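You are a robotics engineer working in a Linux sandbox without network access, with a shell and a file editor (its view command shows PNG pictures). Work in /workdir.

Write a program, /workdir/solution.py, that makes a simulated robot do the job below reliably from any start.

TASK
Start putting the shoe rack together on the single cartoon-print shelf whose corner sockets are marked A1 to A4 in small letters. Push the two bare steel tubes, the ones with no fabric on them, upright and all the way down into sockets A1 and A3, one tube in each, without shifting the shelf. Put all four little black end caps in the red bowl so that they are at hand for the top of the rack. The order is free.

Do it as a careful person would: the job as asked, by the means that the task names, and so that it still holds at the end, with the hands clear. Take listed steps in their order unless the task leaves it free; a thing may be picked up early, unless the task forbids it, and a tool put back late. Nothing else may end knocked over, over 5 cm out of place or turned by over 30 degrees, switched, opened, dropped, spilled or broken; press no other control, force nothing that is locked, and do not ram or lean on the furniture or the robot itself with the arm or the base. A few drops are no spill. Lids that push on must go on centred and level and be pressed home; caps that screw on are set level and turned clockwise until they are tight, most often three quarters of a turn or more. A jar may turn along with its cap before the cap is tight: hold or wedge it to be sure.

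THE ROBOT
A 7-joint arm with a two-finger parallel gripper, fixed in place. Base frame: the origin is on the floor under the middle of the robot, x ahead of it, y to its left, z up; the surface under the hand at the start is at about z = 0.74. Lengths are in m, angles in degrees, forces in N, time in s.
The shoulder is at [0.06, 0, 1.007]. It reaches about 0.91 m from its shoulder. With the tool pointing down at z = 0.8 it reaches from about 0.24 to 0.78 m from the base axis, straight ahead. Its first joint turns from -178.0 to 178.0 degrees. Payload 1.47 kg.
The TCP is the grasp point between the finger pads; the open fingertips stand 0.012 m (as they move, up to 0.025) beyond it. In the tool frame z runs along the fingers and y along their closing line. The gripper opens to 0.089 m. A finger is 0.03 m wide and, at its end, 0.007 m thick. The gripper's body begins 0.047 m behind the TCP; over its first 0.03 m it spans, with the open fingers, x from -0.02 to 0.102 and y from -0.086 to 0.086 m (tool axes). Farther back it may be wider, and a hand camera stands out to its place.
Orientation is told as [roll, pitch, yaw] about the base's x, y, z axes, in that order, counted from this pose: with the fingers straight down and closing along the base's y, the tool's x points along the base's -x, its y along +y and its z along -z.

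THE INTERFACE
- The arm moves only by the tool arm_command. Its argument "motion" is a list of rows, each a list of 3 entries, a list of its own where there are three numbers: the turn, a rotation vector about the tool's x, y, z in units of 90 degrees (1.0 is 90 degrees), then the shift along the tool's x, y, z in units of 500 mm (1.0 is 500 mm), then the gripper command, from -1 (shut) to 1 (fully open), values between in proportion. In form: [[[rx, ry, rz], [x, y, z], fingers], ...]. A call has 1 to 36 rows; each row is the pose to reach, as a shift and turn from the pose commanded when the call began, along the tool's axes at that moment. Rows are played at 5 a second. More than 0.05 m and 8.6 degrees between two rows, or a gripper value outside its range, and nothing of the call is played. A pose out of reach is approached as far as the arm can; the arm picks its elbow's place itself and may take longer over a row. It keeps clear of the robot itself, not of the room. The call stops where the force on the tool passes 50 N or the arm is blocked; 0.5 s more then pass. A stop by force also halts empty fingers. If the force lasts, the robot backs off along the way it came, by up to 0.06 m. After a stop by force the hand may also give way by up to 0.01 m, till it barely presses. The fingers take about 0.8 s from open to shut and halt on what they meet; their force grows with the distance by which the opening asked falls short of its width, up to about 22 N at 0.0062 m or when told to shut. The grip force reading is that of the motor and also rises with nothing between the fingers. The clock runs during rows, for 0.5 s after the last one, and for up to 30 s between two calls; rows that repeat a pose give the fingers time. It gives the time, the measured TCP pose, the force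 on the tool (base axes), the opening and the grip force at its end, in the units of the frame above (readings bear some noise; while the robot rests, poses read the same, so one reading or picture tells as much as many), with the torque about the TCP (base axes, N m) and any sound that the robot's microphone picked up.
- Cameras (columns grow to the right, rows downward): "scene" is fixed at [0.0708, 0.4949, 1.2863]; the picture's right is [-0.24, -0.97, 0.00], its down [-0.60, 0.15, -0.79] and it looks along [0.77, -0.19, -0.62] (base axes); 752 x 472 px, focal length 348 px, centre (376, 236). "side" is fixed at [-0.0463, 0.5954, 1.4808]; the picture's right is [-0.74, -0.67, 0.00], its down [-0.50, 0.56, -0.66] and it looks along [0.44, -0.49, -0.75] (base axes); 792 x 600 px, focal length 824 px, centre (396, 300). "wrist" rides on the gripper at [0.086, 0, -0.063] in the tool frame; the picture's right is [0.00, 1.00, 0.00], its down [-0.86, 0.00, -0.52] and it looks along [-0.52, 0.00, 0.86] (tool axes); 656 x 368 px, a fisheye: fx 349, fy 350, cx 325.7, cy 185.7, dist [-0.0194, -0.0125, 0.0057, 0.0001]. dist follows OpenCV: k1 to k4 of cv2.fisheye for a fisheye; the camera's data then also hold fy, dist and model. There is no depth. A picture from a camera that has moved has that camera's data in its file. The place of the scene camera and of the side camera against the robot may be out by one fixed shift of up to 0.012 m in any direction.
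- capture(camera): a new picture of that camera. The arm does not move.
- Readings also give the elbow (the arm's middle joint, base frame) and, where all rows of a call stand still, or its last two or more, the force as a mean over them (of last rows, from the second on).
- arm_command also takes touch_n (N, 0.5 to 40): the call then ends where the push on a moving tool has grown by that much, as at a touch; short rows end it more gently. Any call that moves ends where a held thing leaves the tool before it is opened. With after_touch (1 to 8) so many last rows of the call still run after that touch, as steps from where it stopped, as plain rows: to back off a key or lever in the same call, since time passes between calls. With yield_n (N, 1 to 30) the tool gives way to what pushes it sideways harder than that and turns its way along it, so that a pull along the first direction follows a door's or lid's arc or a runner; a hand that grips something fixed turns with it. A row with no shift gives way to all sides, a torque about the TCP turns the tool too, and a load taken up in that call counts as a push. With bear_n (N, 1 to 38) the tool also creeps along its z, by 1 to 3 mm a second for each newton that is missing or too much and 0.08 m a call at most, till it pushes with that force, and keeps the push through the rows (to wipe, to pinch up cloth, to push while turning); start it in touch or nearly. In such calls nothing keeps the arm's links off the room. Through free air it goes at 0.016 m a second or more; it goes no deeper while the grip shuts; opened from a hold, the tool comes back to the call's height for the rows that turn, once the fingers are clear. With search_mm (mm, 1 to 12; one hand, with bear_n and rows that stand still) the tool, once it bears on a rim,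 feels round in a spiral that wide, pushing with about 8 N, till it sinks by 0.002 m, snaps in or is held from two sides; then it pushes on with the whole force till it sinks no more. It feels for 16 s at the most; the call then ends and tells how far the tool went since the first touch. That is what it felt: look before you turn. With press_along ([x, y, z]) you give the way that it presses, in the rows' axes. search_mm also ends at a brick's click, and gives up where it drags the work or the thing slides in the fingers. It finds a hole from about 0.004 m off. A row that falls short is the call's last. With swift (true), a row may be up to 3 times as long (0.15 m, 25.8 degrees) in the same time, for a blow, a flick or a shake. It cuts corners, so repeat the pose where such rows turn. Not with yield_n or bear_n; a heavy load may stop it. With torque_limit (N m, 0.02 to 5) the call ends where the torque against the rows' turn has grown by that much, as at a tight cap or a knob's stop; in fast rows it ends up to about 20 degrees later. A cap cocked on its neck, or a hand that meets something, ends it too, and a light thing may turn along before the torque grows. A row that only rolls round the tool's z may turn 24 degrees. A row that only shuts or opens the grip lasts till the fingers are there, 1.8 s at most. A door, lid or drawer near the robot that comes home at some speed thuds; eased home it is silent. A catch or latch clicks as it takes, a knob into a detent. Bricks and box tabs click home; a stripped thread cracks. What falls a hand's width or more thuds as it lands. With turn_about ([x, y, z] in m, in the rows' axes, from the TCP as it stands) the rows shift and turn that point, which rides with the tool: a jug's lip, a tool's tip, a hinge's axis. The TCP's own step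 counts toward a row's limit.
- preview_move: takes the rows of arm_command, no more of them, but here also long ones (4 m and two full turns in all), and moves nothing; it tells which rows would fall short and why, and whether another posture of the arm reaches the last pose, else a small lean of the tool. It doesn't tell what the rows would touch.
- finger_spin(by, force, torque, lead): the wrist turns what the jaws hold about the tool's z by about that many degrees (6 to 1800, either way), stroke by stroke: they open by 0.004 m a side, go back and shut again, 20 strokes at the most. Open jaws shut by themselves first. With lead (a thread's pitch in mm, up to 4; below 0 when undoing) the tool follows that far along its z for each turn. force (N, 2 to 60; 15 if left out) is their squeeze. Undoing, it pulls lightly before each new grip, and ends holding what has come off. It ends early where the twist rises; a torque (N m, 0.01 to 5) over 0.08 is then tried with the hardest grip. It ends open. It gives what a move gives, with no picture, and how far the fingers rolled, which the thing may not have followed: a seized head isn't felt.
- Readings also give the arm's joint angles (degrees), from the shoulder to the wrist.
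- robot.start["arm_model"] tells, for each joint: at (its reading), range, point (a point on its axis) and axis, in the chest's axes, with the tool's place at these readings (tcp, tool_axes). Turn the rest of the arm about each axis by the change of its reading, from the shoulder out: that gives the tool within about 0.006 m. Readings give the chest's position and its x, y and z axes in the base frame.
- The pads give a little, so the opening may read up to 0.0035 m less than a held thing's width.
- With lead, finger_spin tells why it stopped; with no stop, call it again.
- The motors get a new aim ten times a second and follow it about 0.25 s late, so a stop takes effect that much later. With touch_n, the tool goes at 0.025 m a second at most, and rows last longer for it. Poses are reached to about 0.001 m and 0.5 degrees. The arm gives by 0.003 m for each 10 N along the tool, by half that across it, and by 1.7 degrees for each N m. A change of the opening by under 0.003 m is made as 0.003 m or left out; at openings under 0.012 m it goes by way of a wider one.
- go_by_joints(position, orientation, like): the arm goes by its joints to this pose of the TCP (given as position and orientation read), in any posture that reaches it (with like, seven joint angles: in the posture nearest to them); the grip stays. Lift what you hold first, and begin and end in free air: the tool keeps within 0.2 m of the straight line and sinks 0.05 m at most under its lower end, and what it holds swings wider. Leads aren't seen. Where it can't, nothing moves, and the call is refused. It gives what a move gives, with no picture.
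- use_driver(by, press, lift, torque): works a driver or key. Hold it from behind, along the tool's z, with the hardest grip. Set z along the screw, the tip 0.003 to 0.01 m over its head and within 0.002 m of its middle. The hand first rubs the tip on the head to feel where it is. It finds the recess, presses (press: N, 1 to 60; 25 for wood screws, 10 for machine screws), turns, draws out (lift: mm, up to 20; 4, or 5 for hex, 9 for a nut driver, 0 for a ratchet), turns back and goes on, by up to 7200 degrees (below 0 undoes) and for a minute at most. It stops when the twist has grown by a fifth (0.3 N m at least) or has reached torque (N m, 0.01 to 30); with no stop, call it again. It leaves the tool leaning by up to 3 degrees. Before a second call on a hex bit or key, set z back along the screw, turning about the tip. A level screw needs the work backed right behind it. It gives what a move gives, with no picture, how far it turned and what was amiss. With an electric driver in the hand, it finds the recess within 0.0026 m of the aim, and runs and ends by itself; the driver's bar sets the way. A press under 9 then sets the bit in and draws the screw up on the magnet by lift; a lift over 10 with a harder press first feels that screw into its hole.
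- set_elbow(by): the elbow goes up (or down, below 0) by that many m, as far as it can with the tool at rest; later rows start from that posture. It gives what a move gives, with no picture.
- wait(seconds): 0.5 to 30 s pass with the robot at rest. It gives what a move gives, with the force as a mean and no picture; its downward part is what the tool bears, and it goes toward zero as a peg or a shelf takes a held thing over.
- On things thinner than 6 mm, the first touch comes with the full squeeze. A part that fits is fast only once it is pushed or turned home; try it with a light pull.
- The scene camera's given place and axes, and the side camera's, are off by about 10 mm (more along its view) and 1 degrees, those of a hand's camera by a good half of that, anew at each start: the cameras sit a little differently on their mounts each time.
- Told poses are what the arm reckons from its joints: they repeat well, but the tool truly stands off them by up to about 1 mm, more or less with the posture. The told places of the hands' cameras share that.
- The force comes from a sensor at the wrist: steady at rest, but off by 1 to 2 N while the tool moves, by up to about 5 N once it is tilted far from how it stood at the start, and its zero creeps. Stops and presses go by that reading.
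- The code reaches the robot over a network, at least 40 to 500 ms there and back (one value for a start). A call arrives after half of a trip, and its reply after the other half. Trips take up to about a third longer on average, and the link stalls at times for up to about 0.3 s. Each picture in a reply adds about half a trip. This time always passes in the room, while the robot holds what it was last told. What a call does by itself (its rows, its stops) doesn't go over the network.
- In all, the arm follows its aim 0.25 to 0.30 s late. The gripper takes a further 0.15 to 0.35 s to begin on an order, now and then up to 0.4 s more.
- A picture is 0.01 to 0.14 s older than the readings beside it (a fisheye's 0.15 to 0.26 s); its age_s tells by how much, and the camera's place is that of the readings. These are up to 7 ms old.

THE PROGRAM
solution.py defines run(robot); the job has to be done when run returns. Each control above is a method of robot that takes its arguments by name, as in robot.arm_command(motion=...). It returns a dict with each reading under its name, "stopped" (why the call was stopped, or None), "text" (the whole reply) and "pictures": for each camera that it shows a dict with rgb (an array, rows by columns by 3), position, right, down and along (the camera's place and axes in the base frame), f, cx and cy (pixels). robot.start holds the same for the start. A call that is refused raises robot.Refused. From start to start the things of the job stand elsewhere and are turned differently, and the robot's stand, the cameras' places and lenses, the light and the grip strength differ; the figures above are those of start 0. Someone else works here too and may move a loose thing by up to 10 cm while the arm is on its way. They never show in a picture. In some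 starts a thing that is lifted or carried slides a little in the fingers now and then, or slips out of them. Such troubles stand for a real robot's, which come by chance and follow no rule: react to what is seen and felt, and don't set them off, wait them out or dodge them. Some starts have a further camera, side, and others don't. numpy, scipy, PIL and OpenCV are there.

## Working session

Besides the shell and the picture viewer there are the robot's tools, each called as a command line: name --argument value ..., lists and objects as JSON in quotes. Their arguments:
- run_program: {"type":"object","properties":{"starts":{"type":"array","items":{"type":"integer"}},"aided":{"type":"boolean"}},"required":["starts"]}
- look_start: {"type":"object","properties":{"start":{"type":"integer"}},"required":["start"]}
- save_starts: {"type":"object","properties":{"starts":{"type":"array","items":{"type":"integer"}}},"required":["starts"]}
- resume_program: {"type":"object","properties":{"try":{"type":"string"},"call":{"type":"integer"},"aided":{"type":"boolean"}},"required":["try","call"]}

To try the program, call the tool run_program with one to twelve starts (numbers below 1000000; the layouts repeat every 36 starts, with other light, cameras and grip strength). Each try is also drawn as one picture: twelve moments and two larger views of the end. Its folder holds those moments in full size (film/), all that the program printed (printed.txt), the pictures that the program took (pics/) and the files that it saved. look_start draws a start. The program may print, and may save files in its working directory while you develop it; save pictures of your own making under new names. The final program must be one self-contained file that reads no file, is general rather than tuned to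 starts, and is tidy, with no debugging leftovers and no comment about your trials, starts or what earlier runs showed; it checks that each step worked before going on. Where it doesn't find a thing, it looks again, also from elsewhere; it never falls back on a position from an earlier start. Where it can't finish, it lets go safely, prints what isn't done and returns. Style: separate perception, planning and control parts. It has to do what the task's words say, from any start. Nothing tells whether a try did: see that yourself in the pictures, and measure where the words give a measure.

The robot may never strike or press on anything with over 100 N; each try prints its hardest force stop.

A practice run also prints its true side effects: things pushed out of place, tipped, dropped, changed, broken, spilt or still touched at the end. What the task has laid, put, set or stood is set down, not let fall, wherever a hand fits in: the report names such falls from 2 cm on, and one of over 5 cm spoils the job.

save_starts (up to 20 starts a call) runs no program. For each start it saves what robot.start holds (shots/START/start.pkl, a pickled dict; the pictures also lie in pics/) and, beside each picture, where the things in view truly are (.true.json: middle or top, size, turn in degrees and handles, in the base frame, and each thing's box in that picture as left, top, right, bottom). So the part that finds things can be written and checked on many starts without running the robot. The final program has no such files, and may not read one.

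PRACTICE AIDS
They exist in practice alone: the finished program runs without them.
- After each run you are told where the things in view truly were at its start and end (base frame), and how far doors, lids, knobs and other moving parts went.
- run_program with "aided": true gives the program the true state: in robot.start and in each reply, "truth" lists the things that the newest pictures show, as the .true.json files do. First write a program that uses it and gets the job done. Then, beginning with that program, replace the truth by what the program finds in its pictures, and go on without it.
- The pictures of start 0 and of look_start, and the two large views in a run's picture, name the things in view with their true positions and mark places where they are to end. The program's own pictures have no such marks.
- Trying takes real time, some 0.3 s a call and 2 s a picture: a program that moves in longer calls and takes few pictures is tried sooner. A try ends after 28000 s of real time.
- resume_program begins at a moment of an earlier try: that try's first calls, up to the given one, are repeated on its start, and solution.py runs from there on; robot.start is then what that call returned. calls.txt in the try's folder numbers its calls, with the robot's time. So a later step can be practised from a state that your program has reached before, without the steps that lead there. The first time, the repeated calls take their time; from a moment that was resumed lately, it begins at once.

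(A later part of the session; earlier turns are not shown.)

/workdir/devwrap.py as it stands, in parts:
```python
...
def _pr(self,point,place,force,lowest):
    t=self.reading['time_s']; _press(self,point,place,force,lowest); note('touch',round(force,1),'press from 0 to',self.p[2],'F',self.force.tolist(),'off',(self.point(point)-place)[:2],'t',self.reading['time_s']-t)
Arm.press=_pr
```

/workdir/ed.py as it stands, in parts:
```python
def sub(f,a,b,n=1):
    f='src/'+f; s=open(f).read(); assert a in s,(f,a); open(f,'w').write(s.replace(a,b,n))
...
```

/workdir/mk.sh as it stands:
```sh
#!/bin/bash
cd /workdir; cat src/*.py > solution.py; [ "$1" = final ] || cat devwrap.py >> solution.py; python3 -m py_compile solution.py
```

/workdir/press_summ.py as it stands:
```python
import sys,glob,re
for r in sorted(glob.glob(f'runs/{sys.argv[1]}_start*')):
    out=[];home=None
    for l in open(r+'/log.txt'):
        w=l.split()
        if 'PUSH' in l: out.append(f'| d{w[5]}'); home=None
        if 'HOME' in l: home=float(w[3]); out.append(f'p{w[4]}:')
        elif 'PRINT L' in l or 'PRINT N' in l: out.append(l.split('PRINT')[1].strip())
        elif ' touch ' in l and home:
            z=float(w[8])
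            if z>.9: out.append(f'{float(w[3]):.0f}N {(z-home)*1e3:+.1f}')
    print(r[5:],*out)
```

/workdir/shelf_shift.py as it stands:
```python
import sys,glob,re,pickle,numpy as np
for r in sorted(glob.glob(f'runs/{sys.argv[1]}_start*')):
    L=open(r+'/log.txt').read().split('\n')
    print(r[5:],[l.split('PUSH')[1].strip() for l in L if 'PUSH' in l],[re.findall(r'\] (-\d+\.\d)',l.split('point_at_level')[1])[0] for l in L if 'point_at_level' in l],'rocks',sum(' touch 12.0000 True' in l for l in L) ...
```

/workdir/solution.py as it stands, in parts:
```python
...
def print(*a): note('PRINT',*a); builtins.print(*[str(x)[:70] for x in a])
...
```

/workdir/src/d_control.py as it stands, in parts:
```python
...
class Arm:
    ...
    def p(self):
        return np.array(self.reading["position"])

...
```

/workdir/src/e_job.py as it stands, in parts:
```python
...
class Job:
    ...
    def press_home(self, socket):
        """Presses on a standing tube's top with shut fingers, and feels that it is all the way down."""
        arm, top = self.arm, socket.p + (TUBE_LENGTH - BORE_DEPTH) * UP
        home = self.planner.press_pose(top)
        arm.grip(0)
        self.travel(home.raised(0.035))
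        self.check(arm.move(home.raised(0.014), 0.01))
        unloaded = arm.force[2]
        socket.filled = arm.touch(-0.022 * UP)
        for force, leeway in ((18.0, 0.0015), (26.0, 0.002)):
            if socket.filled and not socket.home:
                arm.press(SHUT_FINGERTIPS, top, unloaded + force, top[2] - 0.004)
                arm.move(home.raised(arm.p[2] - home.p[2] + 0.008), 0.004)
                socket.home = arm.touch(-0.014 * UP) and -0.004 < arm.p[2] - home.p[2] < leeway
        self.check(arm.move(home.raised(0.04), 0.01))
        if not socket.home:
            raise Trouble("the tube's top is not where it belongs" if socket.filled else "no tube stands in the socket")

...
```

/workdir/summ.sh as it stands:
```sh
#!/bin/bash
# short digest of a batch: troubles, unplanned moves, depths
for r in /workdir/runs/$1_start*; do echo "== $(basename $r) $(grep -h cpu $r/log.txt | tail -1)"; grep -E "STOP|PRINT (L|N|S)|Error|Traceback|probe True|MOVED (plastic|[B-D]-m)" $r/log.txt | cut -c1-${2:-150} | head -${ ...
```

run_program --starts '[1009,1016,1019,1021]' --aided true

```text
start 1009: the program ran to its end; ended at 290 s after 200 calls; force stops 0; side effects: none; picture: runs/059_start1009/film.png
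truly, at the start (base frame, m): short steel tube middle [0.375, 0.34, 0.745], turned 55.0 degrees; socket marked A1 top [0.626, 0.392, 0.76], turned 50.0 degrees; short steel tube middle [0.346, 0.174, 0.745], turned 133.0 degrees; socket marked A3 top [0.302, 0.664, 0.76], turned 50.0 degrees; end cap middle [0.261, 0.471, 0.748], turned 133.0 degrees; plastic bowl middle [0.63, 0.195, 0.764], turned -180.0 degrees; end cap middle [0.234, 0.36, 0.748], turned -106.0 degrees; end cap middle [0.315, 0.569, 0.748], turned 113.0 degrees; end cap middle [0.216, 0.488, 0.748], turned -48.0 degrees
truly, at the end (base frame, m): short steel tube middle [0.625, 0.39, 0.842], turned -158.0 degrees; socket marked A1 top [0.625, 0.39, 0.76], turned 50.0 degrees; short steel tube middle [0.302, 0.663, 0.842], turned 132.0 degrees; socket marked A3 top [0.302, 0.663, 0.76], turned 50.0 degrees; end cap middle [0.261, 0.471, 0.748], turned 133.0 degrees; plastic bowl middle [0.63, 0.195, 0.764], turned -180.0 degrees; end cap middle [0.234, 0.36, 0.748], turned -106.0 degrees; end cap middle [0.315, 0.569, 0.748], turned 113.0 degrees; end cap middle [0.216, 0.488, 0.748], turned -48.0 degrees; A-marked shoe rack shelf middle [0.537, 0.614, 0.759], turned 50.0 degrees; B-marked shoe rack shelf middle [0.92, 0.475, 0.835], turned -37.0 degrees; C-marked shoe rack shelf middle [0.908, 0.484, 0.797], turned -37.0 degrees; D-marked shoe rack shelf middle [0.92, 0.475, 0.759], turned -37.0 degrees
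Done: the tubes stand in A1 and A3 and the caps are in the bowl.

start 1016: the program ran to its end; ended at 2570 s after 1681 calls; force stops 0; side effects: none; picture: runs/059_start1016/film.png
truly, at the start (base frame, m): short steel tube middle [0.482, 0.312, 0.745], turned -160.0 degrees; socket marked A1 top [0.62, 0.084, 0.76], turned 5.0 degrees; short steel tube middle [0.327, 0.217, 0.745], turned 8.0 degrees; socket marked A3 top [0.583, 0.506, 0.76], turned 5.0 degrees; end cap middle [0.407, 0.391, 0.748], turned 147.0 degrees; plastic bowl middle [0.454, -0.048, 0.764], turned 168.0 degrees; end cap middle [0.323, 0.279, 0.748], turned -66.0 degrees; end cap middle [0.415, 0.485, 0.748], turned 176.0 degrees; end cap middle [0.356, 0.462, 0.748], turned -102.0 degrees
truly, at the end (base frame, m): short steel tube middle [0.619, 0.082, 0.842], turned 79.0 degrees; socket marked A1 top [0.619, 0.082, 0.76], turned 5.0 degrees; short steel tube middle [0.584, 0.503, 0.842], turned -175.0 degrees; socket marked A3 top [0.584, 0.503, 0.76], turned 5.0 degrees; end cap middle [0.407, 0.391, 0.748], turned 147.0 degrees; plastic bowl middle [0.454, -0.048, 0.764], turned 168.0 degrees; end cap middle [0.323, 0.279, 0.748], turned -66.0 degrees; end cap middle [0.415, 0.485, 0.748], turned 176.0 degrees; end cap middle [0.356, 0.462, 0.748], turned -102.0 degrees; A-marked shoe rack shelf middle [0.715, 0.302, 0.759], turned 5.0 degrees; side panel tube middle [0.562, 0.727, 0.745], turned -85.0 degrees; side panel tube middle [0.622, 0.747, 0.747], turned -96.0 degrees; side panel tube middle [0.581, 0.753, 0.746], turned -89.0 degrees; side panel tube middle [0.647, 0.746, 0.747], turned -108.0 degrees; side panel middle [0.675, 0.737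, 0.741], its own corners [[0.564, 0.788, 0.741], [0.575, 0.667, 0.741], [0.785, 0.685, 0.745], [0.775, 0.807, 0.745]], 100% lying open; side panel middle [0.753, 0.711, 0.747], its own corners [[0.672, 0.802, 0.743], [0.635, 0.686, 0.743], [0.833, 0.62, 0.75], [0.872, 0.736, 0.75]], 100% lying open
Looking again, as the tube's top is not where it belongs.
Looking again, as the tube's top is not where it belongs.
Looking again, as the tube's top is not where it belongs.
Looking again, as the tube's top is not where it belongs.
Looking again, as the tube's top is not where it belongs.
Looking again, as the tube's top is not where it belongs.
Looking again, as the tube's top is not where it belongs.
Looking again, as the tube's top is not where it belongs.
Looking again, as the tube's top is not where it belongs.
Looking again, as the tube's top is not where it belongs.
Looking again, as the tube's top is not where it belongs.
Looking again, as the tube's top is not where it belongs.
Looking again, as the tube's top is not where it belongs.
Looking again, as the tube's top is not where it belongs.
Looking again, as the tube's top is not where it belongs.
Looking again, as the tube's top is not where it belongs.
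Looking again, as the tube's top is not where it belongs.
Looking again, as the tube's top is not where it belongs.
Looking again, as the tube's top is not where it belongs.
Looking again, as the tube's top is not where it belongs.
Not done: the tube in A3 is not all the way down and only 0 of 4 caps

start 1019: the program ran to its end; ended at 318 s after 220 calls; force stops 0; side effects: none; picture: runs/059_start1019/film.png
truly, at the start (base frame, m): short steel tube middle [0.394, 0.269, 0.745], turned -171.0 degrees; socket marked A1 top [0.62, 0.084, 0.76], turned 5.0 degrees; short steel tube middle [0.289, 0.314, 0.745], turned -94.0 degrees; socket marked A3 top [0.583, 0.506, 0.76], turned 5.0 degrees; end cap middle [0.409, 0.367, 0.748], turned 27.0 degrees; plastic bowl middle [0.442, 0.048, 0.764], turned 92.0 degrees; end cap middle [0.355, 0.383, 0.748], turned 127.0 degrees; end cap middle [0.398, 0.435, 0.748], turned -62.0 degrees; end cap middle [0.3, 0.538, 0.748], turned -121.0 degrees
truly, at the end (base frame, m): short steel tube middle [0.618, 0.086, 0.842], turned -26.0 degrees; socket marked A1 top [0.619, 0.085, 0.76], turned 5.0 degrees; short steel tube middle [0.583, 0.507, 0.842], turned -160.0 degrees; socket marked A3 top [0.583, 0.507, 0.76], turned 5.0 degrees; end cap middle [0.409, 0.367, 0.748], turned 27.0 degrees; plastic bowl middle [0.442, 0.048, 0.764], turned 92.0 degrees; end cap middle [0.355, 0.383, 0.748], turned 127.0 degrees; end cap middle [0.398, 0.435, 0.748], turned -62.0 degrees; end cap middle [0.3, 0.538, 0.748], turned -121.0 degrees; A-marked shoe rack shelf middle [0.715, 0.306, 0.759], turned 5.0 degrees; B-marked shoe rack shelf middle [0.886, -0.065, 0.835], turned -82.0 degrees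; C-marked shoe rack shelf middle [0.884, -0.05, 0.797], turned -82.0 degrees; D-marked shoe rack shelf middle [0.886, -0.065, 0.759], turned -82.0 degrees
Done: the tubes stand in A1 and A3 and the caps are in the bowl.

start 1021: the program ran to its end; ended at 348 s after 211 calls; force stops 0; side effects: none; picture: runs/059_start1021/film.png
truly, at the start (base frame, m): short steel tube middle [0.38, 0.352, 0.745], turned -2.0 degrees; socket marked A1 top [0.67, 0.034, 0.76], turned 5.0 degrees; short steel tube middle [0.445, 0.155, 0.745], turned -159.0 degrees; socket marked A3 top [0.633, 0.456, 0.76], turned 5.0 degrees; end cap middle [0.514, 0.376, 0.748], turned -32.0 degrees; plastic bowl middle [0.509, -0.037, 0.764], turned 109.0 degrees; end cap middle [0.37, 0.314, 0.748], turned 135.0 degrees; end cap middle [0.471, 0.509, 0.748], turned -32.0 degrees; end cap middle [0.425, 0.502, 0.748], turned -94.0 degrees
truly, at the end (base frame, m): short steel tube middle [0.67, 0.032, 0.842], turned -84.0 degrees; socket marked A1 top [0.67, 0.032, 0.76], turned 5.0 degrees; short steel tube middle [0.633, 0.454, 0.842], turned 51.0 degrees; socket marked A3 top [0.633, 0.454, 0.76], turned 5.0 degrees; end cap middle [0.514, 0.376, 0.748], turned -32.0 degrees; plastic bowl middle [0.509, -0.037, 0.764], turned 109.0 degrees; end cap middle [0.37, 0.314, 0.748], turned 135.0 degrees; end cap middle [0.471, 0.509, 0.748], turned -32.0 degrees; end cap middle [0.425, 0.502, 0.748], turned -94.0 degrees; A-marked shoe rack shelf middle [0.765, 0.253, 0.759], turned 5.0 degrees; side panel tube middle [0.612, 0.677, 0.745], turned -85.0 degrees; side panel tube middle [0.672, 0.697, 0.747], turned -96.0 degrees; side panel tube middle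 [0.631, 0.703, 0.746], turned -89.0 degrees; side panel tube middle [0.697, 0.696, 0.747], turned -108.0 degrees; side panel middle [0.725, 0.687, 0.741], its own corners [[0.614, 0.738, 0.741], [0.625, 0.617, 0.741], [0.835, 0.635, 0.745], [0.825, 0.757, 0.745]], 100% lying open; side panel middle [0.803, 0.661, 0.747], its own corners [[0.722, 0.752, 0.743], [0.685, 0.636, 0.743], [0.883, 0.57, 0.75], [0.922, 0.686, 0.75]], 100% lying open
Done: the tubes stand in A1 and A3 and the caps are in the bowl.
```

```bash
cd /workdir; python3 press_summ.py 059; for s in 1009 1016 1019 1021; do echo == $s; grep -E "press from|PUSH|MOVED A|PRINT|point_at" runs/059_start$s/log.txt | grep -v " touch 1[789]" | sed 's/point_at_level.*tilt/tilt/; s/press from 0 to//' | cut -c1-100 ; done
```

```text
059_start1009 | d17.6 p-10: 2N -0.6 19N -1.4 2N -0.9 | d17.2 p-10: 2N -0.4 18N -1.7 2N -1.0
059_start1016 | d16.8 p-20: 2N +3.4 18N +1.0 2N +2.3 26N +1.1 2N +2.3 Looking again, as the tube's top is not where it belongs. | d18.6 p0: 2N +0.9 18N +0.1 2N +0.6 p-20: 2N +2.6 18N +1.9 2N +2.9 26N +2.3 2N +2.9 Looking again, as the tube's top is not where it belongs. p-20: 2N +2.9 18N +2.0 2N +2.7 26N +2.1 2N +3.0 Looking again, as the tube's top is not where it belongs. p-20: 2N +3.1 18N +2.5 2N +3.1 26N +2.3 2N +3.0 Looking again, as the tube's top is not where it belongs. p-20: 2N +3.2 18N +2.1 2N +2.7 26N +2.1 2N +3.0 Looking again, as the tube's top is not where it belongs. p-20: 2N +2.9 18N +2.2 2N +3.0 26N +2.4 2N +2.9 Looking again, as the tube's top is not where it belongs. p-20: 2N +2.9 18N +2.5 2N +3.1 26N +2.3 2N +2.9 Looking again, as the tube's top is not where it belongs. p-20: 2N +2.9 18N +2.5 2N +2.9 26N +2.4 2N +2.8 Looking again, as the tube's top is not where it belongs.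 p-20: 2N +2.8 18N +2.2 2N +2.8 26N +2.0 2N +2.9 Looking again, as the tube's top is not where it belongs. p-20: 2N +3.2 18N +2.2 2N +3.0 26N +2.1 2N +3.0 Looking again, as the tube's top is not where it belongs. p-20: 2N +2.7 19N +2.0 2N +2.8 27N +2.3 2N +3.4 Looking again, as the tube's top is not where it belongs. p-20: 2N +3.0 19N +2.5 2N +3.1 27N +2.2 2N +2.8 Looking again, as the tube's top is not where it belongs. p-20: 2N +2.8 19N +2.2 2N +2.9 27N +2.3 2N +3.0 Looking again, as the tube's top is not where it belongs. p-20: 2N +2.9 19N +2.2 2N +2.8 27N +2.2 2N +3.1 Looking again, as the tube's top is not where it belongs. p-20: 2N +3.0 19N +2.1 2N +3.0 27N +2.1 2N +3.0 Looking again, as the tube's top is not where it belongs. p-20: 2N +2.9 19N +1.9 2N +2.5 27N +2.2 2N +3.1 Looking again, as the tube's top is not where it belongs. p-20: 2N +2.8 19N +2.1 2N +3.1 27N +2.2 2N +2.9 Looking again, as the tube's top is not where it belongs. p-20: 2N +2.9 19N +2.2 2N +2.9 27N +2.3 2N +3.1 Looking again, as the tube's top is not where it belongs. p-20: 2N +3.0 19N +2.1 2N +2.7 27N +2.0 2N +3.0 Looking again, as the tube's top is not where it belongs. p-20: 2N +2.8 19N +2.1 2N +2.9 27N +2.0 2N +2.8 Looking again, as the tube's top is not where it belongs. Not done: the tube in A3 is not all the way down and only 0 of 4 caps are in the bowl.
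059_start1019 | d16.1 p-20: 2N +3.0 18N +0.7 2N +1.6 26N +0.9 2N +1.9 | d16.6 p0: 2N +1.6 18N -1.4 2N -0.6
059_start1021 | d17.9 p0: 2N -0.4 18N -1.5 2N -0.9 | d18.1 p-20: 2N -0.1 18N -1.5 2N -0.7
== 1009
[139 v18] tilt 86 foot 0.778
[154 v19] touch 9.3000  0.8609 F [-1.1, 1.1, 10.5] off [-0.1  0.2] t 6.7000
[157 v19] touch 9.3000  0.8574 F [-0.6, 1.0, 9.5] off [-0.3 -0. ] t 2.2000
[157 v19] PUSH True depth 17.6 pitch -42.2000
[235 v26] tilt 95 foot 0.778
[252 v27] touch 9.2000  0.8375 F [-1.7, 0.4, 9.4] off [0.7 0.5] t 5.0000
[254 v27] touch 9.2000  0.8362 F [0.4, 0.6, 10.3] off [ 0.4 -0.1] t 2.0000
[256 v27] touch 9.2000  0.8361 F [-1.6, 0.4, 11.1] off [-1.8  0.9] t 1.4000
[260 v27] touch 9.2000  0.8310 F [-0.2, 1.0, 10.5] off [ 0.5 -0.2] t 3.7000
[260 v27] PUSH True depth 17.2 pitch -53.3000
[290 v27] PRINT Done: the tubes stand in A1 and A3 and the caps are in the bowl.
== 1016
[151 v20] tilt 86 foot 0.778
[168 v21] touch 8.4000  0.8649 F [0.4, -0.9, 9.3] off [0.3 0.8] t 5.8000
[171 v21] touch 8.4000  0.8606 F [-1.1, -0.7, 9.3] off [-0.3  0.7] t 3.0000
[171 v21] PUSH True depth 16.8 pitch -40.4000
[207 v21] touch 26.1000  0.9496 F [-0.8, -0.5, 26.3] off [0.3 0.5] t 10.1000
[213 v21] PRINT Looking again, as the tube's top is not where it belongs.
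[336 v39] tilt 95 foot 0.778
[350 v40] MOVED A-marked  [715. 303. 759.] call 241 arm_command [597.6 102.8 844.7]
[355 v40] touch 8.8000  0.8368 F [0.6, 0.0, 10.4] off [0.5 0.1] t 5.8000
[356 v40] touch 8.8000  0.8362 F [2.9, -1.3, 9.8] off [ 1.3 -1.8] t 1.0000
[358 v40] touch 8.8000  0.8358 F [0.6, 0.0, 9.5] off [-1.8  1.8] t 1.2000
[360 v40] touch 8.8000  0.8331 F [-2.0, 1.9, 11.0] off [-0.2  0.7] t 2.2000
[360 v40] PUSH True depth 18.6 pitch -49.6000
[420 v40] touch 26.5000  0.9508 F [0.2, -0.3, 26.9] off [0.3 0.4] t 10.0000
[426 v40] PRINT Looking again, as the tube's top is not where it belongs.
[536 v49] touch 26.2000  0.9506 F [-0.6, -0.7, 26.8] off [0.4 0.3] t 10.1000
[542 v49] PRINT Looking again, as the tube's top is not where it belongs.
[650 v59] touch 26.1000  0.9508 F [-0.8, -1.1, 27.0] off [0.5 0.5] t 10.1000
[656 v59] PRINT Looking again, as the tube's top is not where it belongs.
[768 v69] touch 26.4000  0.9506 F [-0.6, 0.1, 27.2] off [0.5 0.4] t 10.0000
[774 v69] PRINT Looking again, as the tube's top is not where it belongs.
[886 v78] touch 26.5000  0.9509 F [-0.6, 0.1, 27.1] off [0.6 0.7] t 10.0000
[892 v78] PRINT Looking again, as the tube's top is not where it belongs.
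[1006 v88] touch 26.4000  0.9508 F [-1.1, 0.0, 27.3] off [0.6 0.6] t 10.0000
[1012 v88] PRINT Looking again, as the tube's top is not where it belongs.
[1126 v98] touch 26.2000  0.9509 F [-1.1, -0.4, 27.2] off [0.6 0.4] t 10.0000
[1132 v98] PRINT Looking again, as the tube's top is not where it belongs.
[1245 v107] touch 26.1000  0.9505 F [-1.6, -0.6, 27.0] off [0.4 0.3] t 10.1000
[1251 v107] PRINT Looking again, as the tube's top is not where it belongs.
[1368 v117] touch 26.3000  0.9506 F [-0.9, 0.3, 27.0] off [0.5 0.3] t 10.0000
[1374 v117] PRINT Looking again, as the tube's top is not where it belongs.
[1487 v127] touch 26.6000  0.9508 F [-1.3, 0.3, 26.8] off [0.6 0.4] t 10.0000
[1493 v127] PRINT Looking again, as the tube's top is not where it belongs.
[1603 v136] touch 26.6000  0.9507 F [-1.5, -0.8, 27.7] off [0.4 0.7] t 10.0000
[1609 v136] PRINT Looking again, as the tube's top is not where it belongs.
[1722 v146] touch 26.9000  0.9508 F [-1.0, 0.2, 27.1] off [0.4 0.6] t 10.0000
[1728 v146] PRINT Looking again, as the tube's top is not where it belongs.
[1840 v156] touch 26.9000  0.9507 F [-0.7, 0.0, 27.1] off [0.5 0.4] t 10.1000
[1846 v156] PRINT Looking again, as the tube's top is not where it belongs.
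[1960 v165] touch 27.1000  0.9506 F [-0.6, -0.2, 27.5] off [0.3 0.4] t 10.0000
[1966 v165] PRINT Looking again, as the tube's top is not where it belongs.
[2080 v175] touch 27.2000  0.9507 F [-1.0, -0.5, 27.9] off [0.6 0.5] t 9.9000
[2086 v175] PRINT Looking again, as the tube's top is not where it belongs.
[2199 v185] touch 27.3000  0.9507 F [-1.5, -0.5, 28.3] off [0.7 0.3] t 10.1000
[2205 v185] PRINT Looking again, as the tube's top is not where it belongs.
[2320 v194] touch 27.4000  0.9508 F [-1.1, -0.1, 27.8] off [0.5 0.4] t 10.1000
[2326 v194] PRINT Looking again, as the tube's top is not where it belongs.
[2443 v204] touch 27.3000  0.9505 F [-1.1, -0.4, 27.8] off [0.4 0.6] t 10.0000
[2449 v204] PRINT Looking again, as the tube's top is not where it belongs.
[2562 v214] touch 27.2000  0.9505 F [-1.0, -0.6, 29.1] off [0.5 0.5] t 10.7000
[2568 v214] PRINT Looking again, as the tube's top is not where it belongs.
[2570 v214] PRINT Not done: the tube in A3 is not all the way down and only 0 of 4 caps are in the b
== 1019
[158 v20] tilt 90 foot 0.778
[180 v21] touch 9.3000  0.8602 F [-0.3, -1.2, 9.7] off [0.4 0.7] t 7.1000
[180 v21] PUSH True depth 16.1 pitch -39.3000
[217 v21] touch 25.6000  0.9494 F [0.5, -0.2, 26.4] off [0.1 0.4] t 10.5000
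[265 v28] tilt 94 foot 0.778
[286 v29] touch 9.3000  0.8370 F [0.4, -1.0, 9.5] off [0.8 0.2] t 5.2000
[287 v29] touch 9.3000  0.8363 F [3.2, -1.6, 9.8] off [ 1.1 -1.5] t 1.3000
[288 v29] touch 9.3000  0.8349 F [1.7, -0.3, 9.7] off [-1.2  1.6] t 1.3000
[288 v29] PUSH True depth 16.6 pitch -50.3000
[318 v29] PRINT Done: the tubes stand in A1 and A3 and the caps are in the bowl.
== 1021
[166 v20] tilt 86 foot 0.778
[190 v21] touch 8.1000  0.8608 F [-0.2, -0.1, 8.7] off [0.  0.7] t 7.1000
[192 v21] touch 8.1000  0.8565 F [-2.0, 0.4, 8.3] off [-0.6  0.3] t 2.6000
[192 v21] PUSH True depth 17.9 pitch -41.1000
[282 v28] tilt 95 foot 0.778
[306 v29] touch 8.3000  0.8378 F [-1.7, -0.1, 9.5] off [0.3 0.4] t 8.1000
[307 v29] touch 8.3000  0.8371 F [0.9, 0.7, 8.5] off [ 2.  -0.3] t 1.2000
[309 v29] touch 8.3000  0.8356 F [-1.1, 0.2, 8.8] off [-1.5  0.8] t 1.4000
[311 v29] touch 8.3000  0.8328 F [-3.4, -0.2, 9.0] off [-0.2 -0. ] t 2.6000
[311 v29] PUSH True depth 18.1 pitch -50.4000
[312 v29] MOVED A-marked  [765. 253. 759.] call 192 arm_command [607.7 453.5 832.4]
[348 v29] PRINT Done: the tubes stand in A1 and A3 and the caps are in the bowl.
```

```bash
cd /workdir; python3 - <<'E'
from ed import *
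sub('e_job.py','''        for force, leeway in ((18.0, 0.0015), (26.0, 0.002)):
''','''        doubt = 0.005 * abs(np.tan(np.radians(home.pitch)))  # sloping fingertips tell the height less well
        for force, leeway in ((18.0, 0.0015), (26.0, 0.002 + doubt)):
''')
sub('e_job.py','top[2] - 0.004)','top[2] - 0.007)')
sub('e_job.py','-0.004 < arm.p[2]','-0.005 < arm.p[2]')
E
sed -n '/def push_down/,/# The whole/p' src/e_job.py; awk 'length>120' src/*.py; ./mk.sh; rm -rf src_v8; cp -r src src_v8
```

```text
    def push_down(self, tip, socket):
        """Pushes the held tube down, swaying it to and fro if it jams; tells whether it sits fast."""
        arm = self.arm
        unloaded, grip = arm.force[2], arm.point(TUBE_GRIP)
        lowest = grip[2] + self.depth(tip, socket) - BORE_DEPTH - 0.004
        sway = np.linalg.norm(tip - TUBE_GRIP) * heading(arm.pose.yaw)
        for lean in np.radians([0, -3, 3, 5, -5, 0]):
            arm.press(TUBE_GRIP, grip + lean * sway, unloaded + 9.0, lowest)
            if not 0.008 < self.depth(tip, socket) < BORE_DEPTH - 0.002:
                break
        return arm.force[2] > unloaded + 4.0 and self.depth(tip, socket) > 0.01

    def stand_tube(self, tip, socket):
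        """Lines the held tube up over the socket, lowers it in and pushes it down."""
        arm = self.arm
        yaw = self.planner.stand_yaw(socket, tip, arm.angles)
        self.travel(self.planner.sight_pose(socket, 0.025, tip, yaw))
        self.sight_socket(socket, 0.025)
        for nudge in (0.0, 0.0, 0.002, -0.002, 0.004, -0.004):
            tip = self.gauge_tip(tip, socket, yaw)
            self.check(arm.move(self.planner.sight_pose(socket, 0.011, tip, yaw), 0.01))
            self.sight_socket(socket, 0.008)
            aim = socket.p + nudge * heading(yaw)
            self.check(arm.shift(aim + 0.003 * UP - arm.point(tip), 0.004))
            arm.settle(tip, aim)
            on_rim = arm.touch(-0.008 * UP, step=0.001) and self.depth(tip, socket) < 0.0035
            self.check(None)
            if not on_rim and self.push_down(tip, socket):
                break
            self.check(arm.move(arm.pose.raised(self.depth(tip, socket) + 0.02), 0.005))
        else:
            raise Trouble("the tube did not go into the socket")
        self.source, socket.filled = None, True
        arm.move(arm.pose)
        socket.p = at_height(arm.point(TUBE_GRIP), socket.p[2])
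        arm.grip(0.032)
        self.check(arm.shift(-0.07 * arm.R[:, 2], 0.01))
        self.check(arm.shift(0.06 * UP))

    def press_home(self, socket):
        """Presses on a standing tube's top with shut fingers, and feels that it is all the way down."""
        arm, top = self.arm, socket.p + (TUBE_LENGTH - BORE_DEPTH) * UP
        home = self.planner.press_pose(top)
        arm.grip(0)
        self.travel(home.raised(0.035))
        self.check(arm.move(home.raised(0.014), 0.01))
        unloaded = arm.force[2]
        socket.filled = arm.touch(-0.022 * UP)
        doubt = 0.005 * abs(np.tan(np.radians(home.pitch)))  # sloping fingertips tell the height less well
        for force, leeway in ((18.0, 0.0015), (26.0, 0.002 + doubt)):
            if socket.filled and not socket.home:
                arm.press(SHUT_FINGERTIPS, top, unloaded + force, top[2] - 0.007)
                arm.move(home.raised(arm.p[2] - home.p[2] + 0.008), 0.004)
                socket.home = arm.touch(-0.014 * UP) and -0.005 < arm.p[2] - home.p[2] < leeway
        self.check(arm.move(home.raised(0.04), 0.01))
        if not socket.home:
            raise Trouble("the tube's top is not where it belongs" if socket.filled else "no tube stands in the socket")

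    # The whole
```

run_program --starts '[1016,1012,1013,1015,1019,1022,1003,1010]' --aided true

```text
start 1016: the program ran to its end; ended at 428 s after 313 calls; force stops 0; side effects: none; picture: runs/060_start1016/film.png
truly, at the start (base frame, m): short steel tube middle [0.482, 0.312, 0.745], turned -160.0 degrees; socket marked A1 top [0.62, 0.084, 0.76], turned 5.0 degrees; short steel tube middle [0.327, 0.217, 0.745], turned 8.0 degrees; socket marked A3 top [0.583, 0.506, 0.76], turned 5.0 degrees; end cap middle [0.407, 0.391, 0.748], turned 147.0 degrees; plastic bowl middle [0.454, -0.048, 0.764], turned 168.0 degrees; end cap middle [0.323, 0.279, 0.748], turned -66.0 degrees; end cap middle [0.415, 0.485, 0.748], turned 176.0 degrees; end cap middle [0.356, 0.462, 0.748], turned -102.0 degrees
truly, at the end (base frame, m): short steel tube middle [0.619, 0.084, 0.842], turned -144.0 degrees; socket marked A1 top [0.619, 0.084, 0.76], turned 5.0 degrees; short steel tube middle [0.583, 0.506, 0.842], turned -142.0 degrees; socket marked A3 top [0.583, 0.506, 0.76], turned 5.0 degrees; end cap middle [0.44, -0.062, 0.752], turned 88.0 degrees; plastic bowl middle [0.454, -0.048, 0.764], turned 168.0 degrees; end cap middle [0.469, -0.061, 0.752], turned -126.0 degrees; end cap middle [0.44, -0.032, 0.752], turned 116.0 degrees; end cap middle [0.469, -0.033, 0.752], turned -172.0 degrees; empty fabric panel middle [0.7, -0.358, 0.744], its own corners [[0.595, -0.27, 0.74], [0.566, -0.38, 0.741], [0.805, -0.44, 0.74], [0.834, -0.331, 0.74]], 100% lying open; B-marked shoe rack shelf middle [0.886, -0.065, 0.835], turned -82.0 degrees; C-marked shoe rack shelf middle [0.884, -0.05, 0.797], turned -82.0 degrees; D-marked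 shoe rack shelf middle [0.886, -0.065, 0.759], turned -82.0 degrees
Done: the tubes stand in A1 and A3 and the caps are in the bowl.

start 1012: the program ran to its end; ended at 442 s after 302 calls; force stops 0; side effects: none; picture: runs/060_start1012/film.png
truly, at the start (base frame, m): short steel tube middle [0.327, 0.421, 0.745], turned 88.0 degrees; socket marked A1 top [0.62, 0.084, 0.76], turned 5.0 degrees; short steel tube middle [0.29, 0.396, 0.745], turned -85.0 degrees; socket marked A3 top [0.583, 0.506, 0.76], turned 5.0 degrees; end cap middle [0.469, 0.371, 0.748], turned -124.0 degrees; plastic bowl middle [0.425, 0.145, 0.764], turned -175.0 degrees; end cap middle [0.407, 0.361, 0.748], turned -102.0 degrees; end cap middle [0.545, 0.524, 0.748], turned -175.0 degrees; end cap middle [0.394, 0.476, 0.748], turned 36.0 degrees; A-marked shoe rack shelf middle [0.715, 0.305, 0.759], turned 5.0 degrees
truly, at the end (base frame, m): short steel tube middle [0.62, 0.084, 0.842], turned 145.0 degrees; socket marked A1 top [0.62, 0.084, 0.76], turned 5.0 degrees; short steel tube middle [0.583, 0.505, 0.842], turned 124.0 degrees; socket marked A3 top [0.583, 0.505, 0.76], turned 5.0 degrees; end cap middle [0.438, 0.159, 0.752], turned -144.0 degrees; plastic bowl middle [0.425, 0.145, 0.764], turned -175.0 degrees; end cap middle [0.409, 0.159, 0.752], turned -142.0 degrees; end cap middle [0.438, 0.131, 0.752], turned 115.0 degrees; end cap middle [0.409, 0.132, 0.752], turned 6.0 degrees; A-marked shoe rack shelf middle [0.715, 0.305, 0.759], turned 5.0 degrees
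Done: the tubes stand in A1 and A3 and the caps are in the bowl.

start 1013: the program ran to its end; ended at 435 s after 312 calls; force stops 0; side effects: none; picture: runs/060_start1013/film.png
truly, at the start (base frame, m): short steel tube middle [0.49, 0.371, 0.745], turned 135.0 degrees; socket marked A1 top [0.697, 0.321, 0.76], turned 50.0 degrees; short steel tube middle [0.436, 0.214, 0.745], turned 72.0 degrees; socket marked A3 top [0.373, 0.593, 0.76], turned 50.0 degrees; end cap middle [0.356, 0.384, 0.748], turned -95.0 degrees; plastic bowl middle [0.594, 0.161, 0.764], turned 101.0 degrees; end cap middle [0.172, 0.349, 0.748], turned -125.0 degrees; end cap middle [0.254, 0.528, 0.748], turned 40.0 degrees; end cap middle [0.163, 0.491, 0.748], turned -19.0 degrees; A-marked shoe rack shelf middle [0.608, 0.544, 0.759], turned 50.0 degrees
truly, at the end (base frame, m): short steel tube middle [0.697, 0.322, 0.842], turned -125.0 degrees; socket marked A1 top [0.697, 0.323, 0.76], turned 50.0 degrees; short steel tube middle [0.373, 0.595, 0.842], turned 127.0 degrees; socket marked A3 top [0.373, 0.595, 0.76], turned 50.0 degrees; end cap middle [0.579, 0.175, 0.752], turned -154.0 degrees; plastic bowl middle [0.594, 0.161, 0.764], turned 101.0 degrees; end cap middle [0.608, 0.176, 0.752], turned -175.0 degrees; end cap middle [0.579, 0.149, 0.752], turned -10.0 degrees; end cap middle [0.609, 0.148, 0.752], turned -79.0 degrees; A-marked shoe rack shelf middle [0.608, 0.546, 0.759], turned 50.0 degrees; B-marked shoe rack shelf middle [0.991, 0.404, 0.835], turned -37.0 degrees; C-marked shoe rack shelf middle [0.979, 0.413, 0.797], turned -37.0 degrees
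Done: the tubes stand in A1 and A3 and the caps are in the bowl.

start 1015: the program ran to its end; ended at 533 s after 364 calls; force stops 0; side effects: none; picture: runs/060_start1015/film.png
truly, at the start (base frame, m): short steel tube middle [0.561, 0.38, 0.745], turned -92.0 degrees; socket marked A1 top [0.67, 0.034, 0.76], turned 5.0 degrees; short steel tube middle [0.416, 0.191, 0.745], turned 103.0 degrees; socket marked A3 top [0.633, 0.456, 0.76], turned 5.0 degrees; end cap middle [0.463, 0.383, 0.748], turned -42.0 degrees; plastic bowl middle [0.524, 0.027, 0.764], turned 3.0 degrees; end cap middle [0.424, 0.303, 0.748], turned -168.0 degrees; end cap middle [0.446, 0.475, 0.748], turned 31.0 degrees; end cap middle [0.384, 0.448, 0.748], turned -173.0 degrees; A-marked shoe rack shelf middle [0.765, 0.255, 0.759], turned 5.0 degrees
truly, at the end (base frame, m): short steel tube middle [0.668, 0.035, 0.842], turned -41.0 degrees; socket marked A1 top [0.668, 0.035, 0.76], turned 5.0 degrees; short steel tube middle [0.632, 0.456, 0.842], turned 67.0 degrees; socket marked A3 top [0.632, 0.456, 0.76], turned 5.0 degrees; end cap middle [0.538, 0.042, 0.752], turned -82.0 degrees; plastic bowl middle [0.524, 0.027, 0.764], turned 3.0 degrees; end cap middle [0.509, 0.043, 0.752], turned 122.0 degrees; end cap middle [0.51, 0.014, 0.752], turned -19.0 degrees; end cap middle [0.539, 0.015, 0.752], turned 74.0 degrees; A-marked shoe rack shelf middle [0.764, 0.255, 0.759], turned 5.0 degrees
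Looking again, as no cap shows at its place.
Done: the tubes stand in A1 and A3 and the caps are in the bowl.

start 1019: the program ran to its end; ended at 468 s after 314 calls; force stops 0; side effects: none; picture: runs/060_start1019/film.png
truly, at the start (base frame, m): short steel tube middle [0.394, 0.269, 0.745], turned -171.0 degrees; socket marked A1 top [0.62, 0.084, 0.76], turned 5.0 degrees; short steel tube middle [0.289, 0.314, 0.745], turned -94.0 degrees; socket marked A3 top [0.583, 0.506, 0.76], turned 5.0 degrees; end cap middle [0.409, 0.367, 0.748], turned 27.0 degrees; plastic bowl middle [0.442, 0.048, 0.764], turned 92.0 degrees; end cap middle [0.355, 0.383, 0.748], turned 127.0 degrees; end cap middle [0.398, 0.435, 0.748], turned -62.0 degrees; end cap middle [0.3, 0.538, 0.748], turned -121.0 degrees
truly, at the end (base frame, m): short steel tube middle [0.619, 0.084, 0.842], turned -21.0 degrees; socket marked A1 top [0.619, 0.084, 0.76], turned 5.0 degrees; short steel tube middle [0.582, 0.505, 0.842], turned -82.0 degrees; socket marked A3 top [0.582, 0.505, 0.76], turned 5.0 degrees; end cap middle [0.458, 0.035, 0.752], turned -73.0 degrees; plastic bowl middle [0.442, 0.048, 0.764], turned 92.0 degrees; end cap middle [0.429, 0.035, 0.752], turned 77.0 degrees; end cap middle [0.428, 0.063, 0.752], turned -102.0 degrees; end cap middle [0.457, 0.064, 0.752], turned -172.0 degrees; A-marked shoe rack shelf middle [0.714, 0.305, 0.759], turned 5.0 degrees; B-marked shoe rack shelf middle [0.886, -0.065, 0.835], turned -82.0 degrees; C-marked shoe rack shelf middle [0.884, -0.05, 0.797], turned -82.0 degrees; D-marked shoe rack shelf middle [0.886, -0.065, 0.759], turned -82.0 degrees
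Done: the tubes stand in A1 and A3 and the caps are in the bowl.

start 1022: the program ran to its end; ended at 563 s after 317 calls; force stops 0; side effects: none; picture: runs/060_start1022/film.png
truly, at the start (base frame, m): short steel tube middle [0.504, 0.179, 0.745], turned 174.0 degrees; socket marked A1 top [0.67, 0.034, 0.76], turned 5.0 degrees; short steel tube middle [0.328, 0.328, 0.745], turned -83.0 degrees; socket marked A3 top [0.633, 0.456, 0.76], turned 5.0 degrees; end cap middle [0.442, 0.304, 0.748], turned -60.0 degrees; plastic bowl middle [0.506, -0.029, 0.764], turned 171.0 degrees; end cap middle [0.375, 0.364, 0.748], turned 23.0 degrees; end cap middle [0.454, 0.406, 0.748], turned 120.0 degrees; end cap middle [0.333, 0.474, 0.748], turned -143.0 degrees
truly, at the end (base frame, m): short steel tube middle [0.67, 0.035, 0.842], turned -55.0 degrees; socket marked A1 top [0.67, 0.035, 0.76], turned 5.0 degrees; short steel tube middle [0.633, 0.456, 0.842], turned -96.0 degrees; socket marked A3 top [0.633, 0.456, 0.76], turned 5.0 degrees; end cap middle [0.491, -0.016, 0.752], turned -100.0 degrees; plastic bowl middle [0.506, -0.029, 0.764], turned 171.0 degrees; end cap middle [0.519, -0.016, 0.752], turned -28.0 degrees; end cap middle [0.492, -0.044, 0.752], turned 70.0 degrees; end cap middle [0.523, -0.045, 0.752], turned 146.0 degrees; A-marked shoe rack shelf middle [0.765, 0.255, 0.759], turned 5.0 degrees; B-marked shoe rack shelf middle [0.936, -0.115, 0.835], turned -82.0 degrees; C-marked shoe rack shelf middle [0.934, -0.1, 0.797], turned -82.0 degrees; D-marked shoe rack shelf middle [0.936, -0.115, 0.759], turned -82.0 degrees
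Done: the tubes stand in A1 and A3 and the caps are in the bowl.

start 1003: the program ran to its end; ended at 509 s after 316 calls; force stops 0; side effects: none; picture: runs/060_start1003/film.png
truly, at the start (base frame, m): short steel tube middle [0.525, 0.492, 0.745], turned -100.0 degrees; socket marked A1 top [0.62, 0.084, 0.76], turned 5.0 degrees; short steel tube middle [0.507, 0.232, 0.745], turned 60.0 degrees; socket marked A3 top [0.583, 0.506, 0.76], turned 5.0 degrees; end cap middle [0.426, 0.322, 0.748], turned -164.0 degrees; plastic bowl middle [0.417, -0.04, 0.764], turned 19.0 degrees; end cap middle [0.349, 0.324, 0.748], turned -68.0 degrees; end cap middle [0.425, 0.433, 0.748], turned 179.0 degrees; end cap middle [0.285, 0.479, 0.748], turned -103.0 degrees
truly, at the end (base frame, m): short steel tube middle [0.62, 0.084, 0.842], turned 159.0 degrees; socket marked A1 top [0.62, 0.084, 0.76], turned 5.0 degrees; short steel tube middle [0.582, 0.505, 0.842], turned 105.0 degrees; socket marked A3 top [0.582, 0.505, 0.76], turned 5.0 degrees; end cap middle [0.431, -0.055, 0.752], turned 136.0 degrees; plastic bowl middle [0.417, -0.04, 0.764], turned 19.0 degrees; end cap middle [0.403, -0.054, 0.752], turned -128.0 degrees; end cap middle [0.432, -0.027, 0.752], turned 119.0 degrees; end cap middle [0.403, -0.027, 0.752], turned -172.0 degrees; empty fabric panel middle [0.7, -0.358, 0.744], its own corners [[0.595, -0.27, 0.74], [0.566, -0.38, 0.741], [0.805, -0.44, 0.74], [0.834, -0.331, 0.74]], 100% lying open; B-marked shoe rack shelf middle [0.886, -0.065, 0.835], turned -82.0 degrees; C-marked shoe rack shelf middle [0.884, -0.05, 0.797], turned -82.0 degrees
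Done: the tubes stand in A1 and A3 and the caps are in the bowl.

start 1010: the program ran to its end; ended at 468 s after 312 calls; force stops 0; side effects: none; picture: runs/060_start1010/film.png
truly, at the start (base frame, m): short steel tube middle [0.348, 0.421, 0.745], turned 89.0 degrees; socket marked A1 top [0.57, 0.034, 0.76], turned 5.0 degrees; short steel tube middle [0.242, 0.225, 0.745], turned -82.0 degrees; socket marked A3 top [0.533, 0.456, 0.76], turned 5.0 degrees; end cap middle [0.394, 0.277, 0.748], turned 86.0 degrees; plastic bowl middle [0.385, -0.061, 0.764], turned 0.0 degrees; end cap middle [0.36, 0.231, 0.748], turned 30.0 degrees; end cap middle [0.409, 0.375, 0.748], turned 145.0 degrees; end cap middle [0.237, 0.372, 0.748], turned 151.0 degrees
truly, at the end (base frame, m): short steel tube middle [0.57, 0.033, 0.842], turned 118.0 degrees; socket marked A1 top [0.57, 0.033, 0.76], turned 5.0 degrees; short steel tube middle [0.533, 0.454, 0.842], turned 65.0 degrees; socket marked A3 top [0.533, 0.455, 0.76], turned 5.0 degrees; end cap middle [0.399, -0.048, 0.752], turned 35.0 degrees; plastic bowl middle [0.385, -0.061, 0.764], turned 0.0 degrees; end cap middle [0.371, -0.045, 0.752], turned 20.0 degrees; end cap middle [0.37, -0.074, 0.752], turned 95.0 degrees; end cap middle [0.399, -0.075, 0.752], turned 81.0 degrees; empty fabric panel middle [0.65, -0.408, 0.744], its own corners [[0.545, -0.32, 0.74], [0.516, -0.43, 0.741], [0.755, -0.49, 0.74], [0.784, -0.381, 0.74]], 100% lying open; B-marked shoe rack shelf middle [0.836, -0.115, 0.835], turned -82.0 degrees; C-marked shoe rack shelf middle [0.834, -0.1, 0.797], turned -82.0 degrees; D-marked shoe rack shelf middle [0.836, -0.115, 0.759], turned -82.0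 degrees
Done: the tubes stand in A1 and A3 and the caps are in the bowl.
```

```bash
cd /workdir; python3 press_summ.py 060 | cut -c1-250; python3 shelf_shift.py 060; ./summ.sh 060 130 5
```

```text
060_start1003 | d17.5 p-10: 2N -1.5 18N -2.1 2N -1.6 | d18.1 p0: 2N -1.9 18N -2.0 2N -1.7
060_start1010 | d18.3 p0: 2N -1.1 18N -1.6 2N -1.1 | d17.4 p0: 2N -0.8 18N -2.0 2N -1.6
060_start1012 | d18.0 p0: 2N -1.0 18N -1.5 2N -1.0 | d17.8 p-10: 2N -0.4 18N -1.4 2N -0.8
060_start1013 | d17.7 p0: 2N -0.1 18N -0.5 2N -0.2 | d17.7 p-10: 2N +0.4 18N -0.4 2N +0.2
060_start1015 Looking again, as no cap shows at its place. | d17.5 p-20: 2N +0.1 18N -0.9 2N +0.0 | d17.9 p0: 2N -1.0 18N -1.4 2N -0.7
060_start1016 | d17.5 p-10: 2N +1.9 18N +0.8 2N +1.4 | d17.8 p0: 2N +0.9 18N -0.2 2N +0.2
060_start1019 | d18.1 p-10: 2N +0.1 17N -0.2 2N +0.2 | d18.1 p0: 2N -0.4 17N -1.3 2N -0.6
060_start1022 | d17.8 p-20: 2N -0.3 18N -0.6 2N +0.1 | d18.0 p0: 2N -0.8 18N -1.1 2N -0.7
060_start1003 ['True depth 17.5 pitch -46.2000', 'True depth 18.1 pitch -46.3000'] ['-45.2', '-45.5'] rocks 0
060_start1010 ['True depth 18.3 pitch -44.5000', 'True depth 17.4 pitch -45.3000'] ['-43.7', '-44.7'] rocks 0
060_start1012 ['True depth 18.0 pitch -45.5000', 'True depth 17.8 pitch -44.9000'] ['-44.8', '-44.5'] rocks 0
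060_start1013 ['True depth 17.7 pitch -45.5000', 'True depth 17.7 pitch -45.3000'] ['-44.7', '-44.5'] rocks 0
060_start1015 ['True depth 17.5 pitch -45.5000', 'True depth 17.9 pitch -45.7000'] ['-45.0', '-44.9'] rocks 0
060_start1016 ['True depth 17.5 pitch -44.1000', 'True depth 17.8 pitch -45.3000'] ['-43.4', '-44.4'] rocks 0
060_start1019 ['True depth 18.1 pitch -45.3000', 'True depth 18.1 pitch -45.1000'] ['-44.4', '-44.4'] rocks 0
060_start1022 ['True depth 17.8 pitch -45.5000', 'True depth 18.0 pitch -45.5000'] ['-44.7', '-44.7'] rocks 0
== 060_start1003 [509 v46] cpu 46.3151

== 060_start1010 [468 v46] cpu 45.2671

== 060_start1012 [442 v46] cpu 45.1863

== 060_start1013 [434 v44] cpu 41.0210

== 060_start1015 [532 v58] cpu 70.2207
[186 v22] PRINT Looking again, as no cap shows at its place.

== 060_start1016 [428 v46] cpu 45.7805

== 060_start1019 [467 v46] cpu 45.9814

== 060_start1022 [562 v46] cpu 46.5486
```

```bash
cd /workdir; ./mk.sh final; wc solution.py; awk 'length>120' solution.py; python3 - <<'E'
import ast,re,collections
s=open('solution.py').read(); t=ast.parse(s)
names=[n.name for n in ast.walk(t) if isinstance(n,(ast.FunctionDef,ast.ClassDef))]
for n in t.body:
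    if isinstance(n,ast.Assign):
        names+=[x.id for tg in n.targets for x in ast.walk(tg) if isinstance(x,ast.Name)]
print([n for n in names if len(re.findall(r'\b'+n+r'\b',s))<2])
print(re.findall(r'.*(?:open\(|truth|pickle|start \d|debug|TODO).*',s))
E
python3 -m pyflakes solution.py 2>&1 | head; cp solution.py final_v8.py
```

```text
 1602  8959 76669 solution.py
[]
[]
python3.13: No module named pyflakes
```

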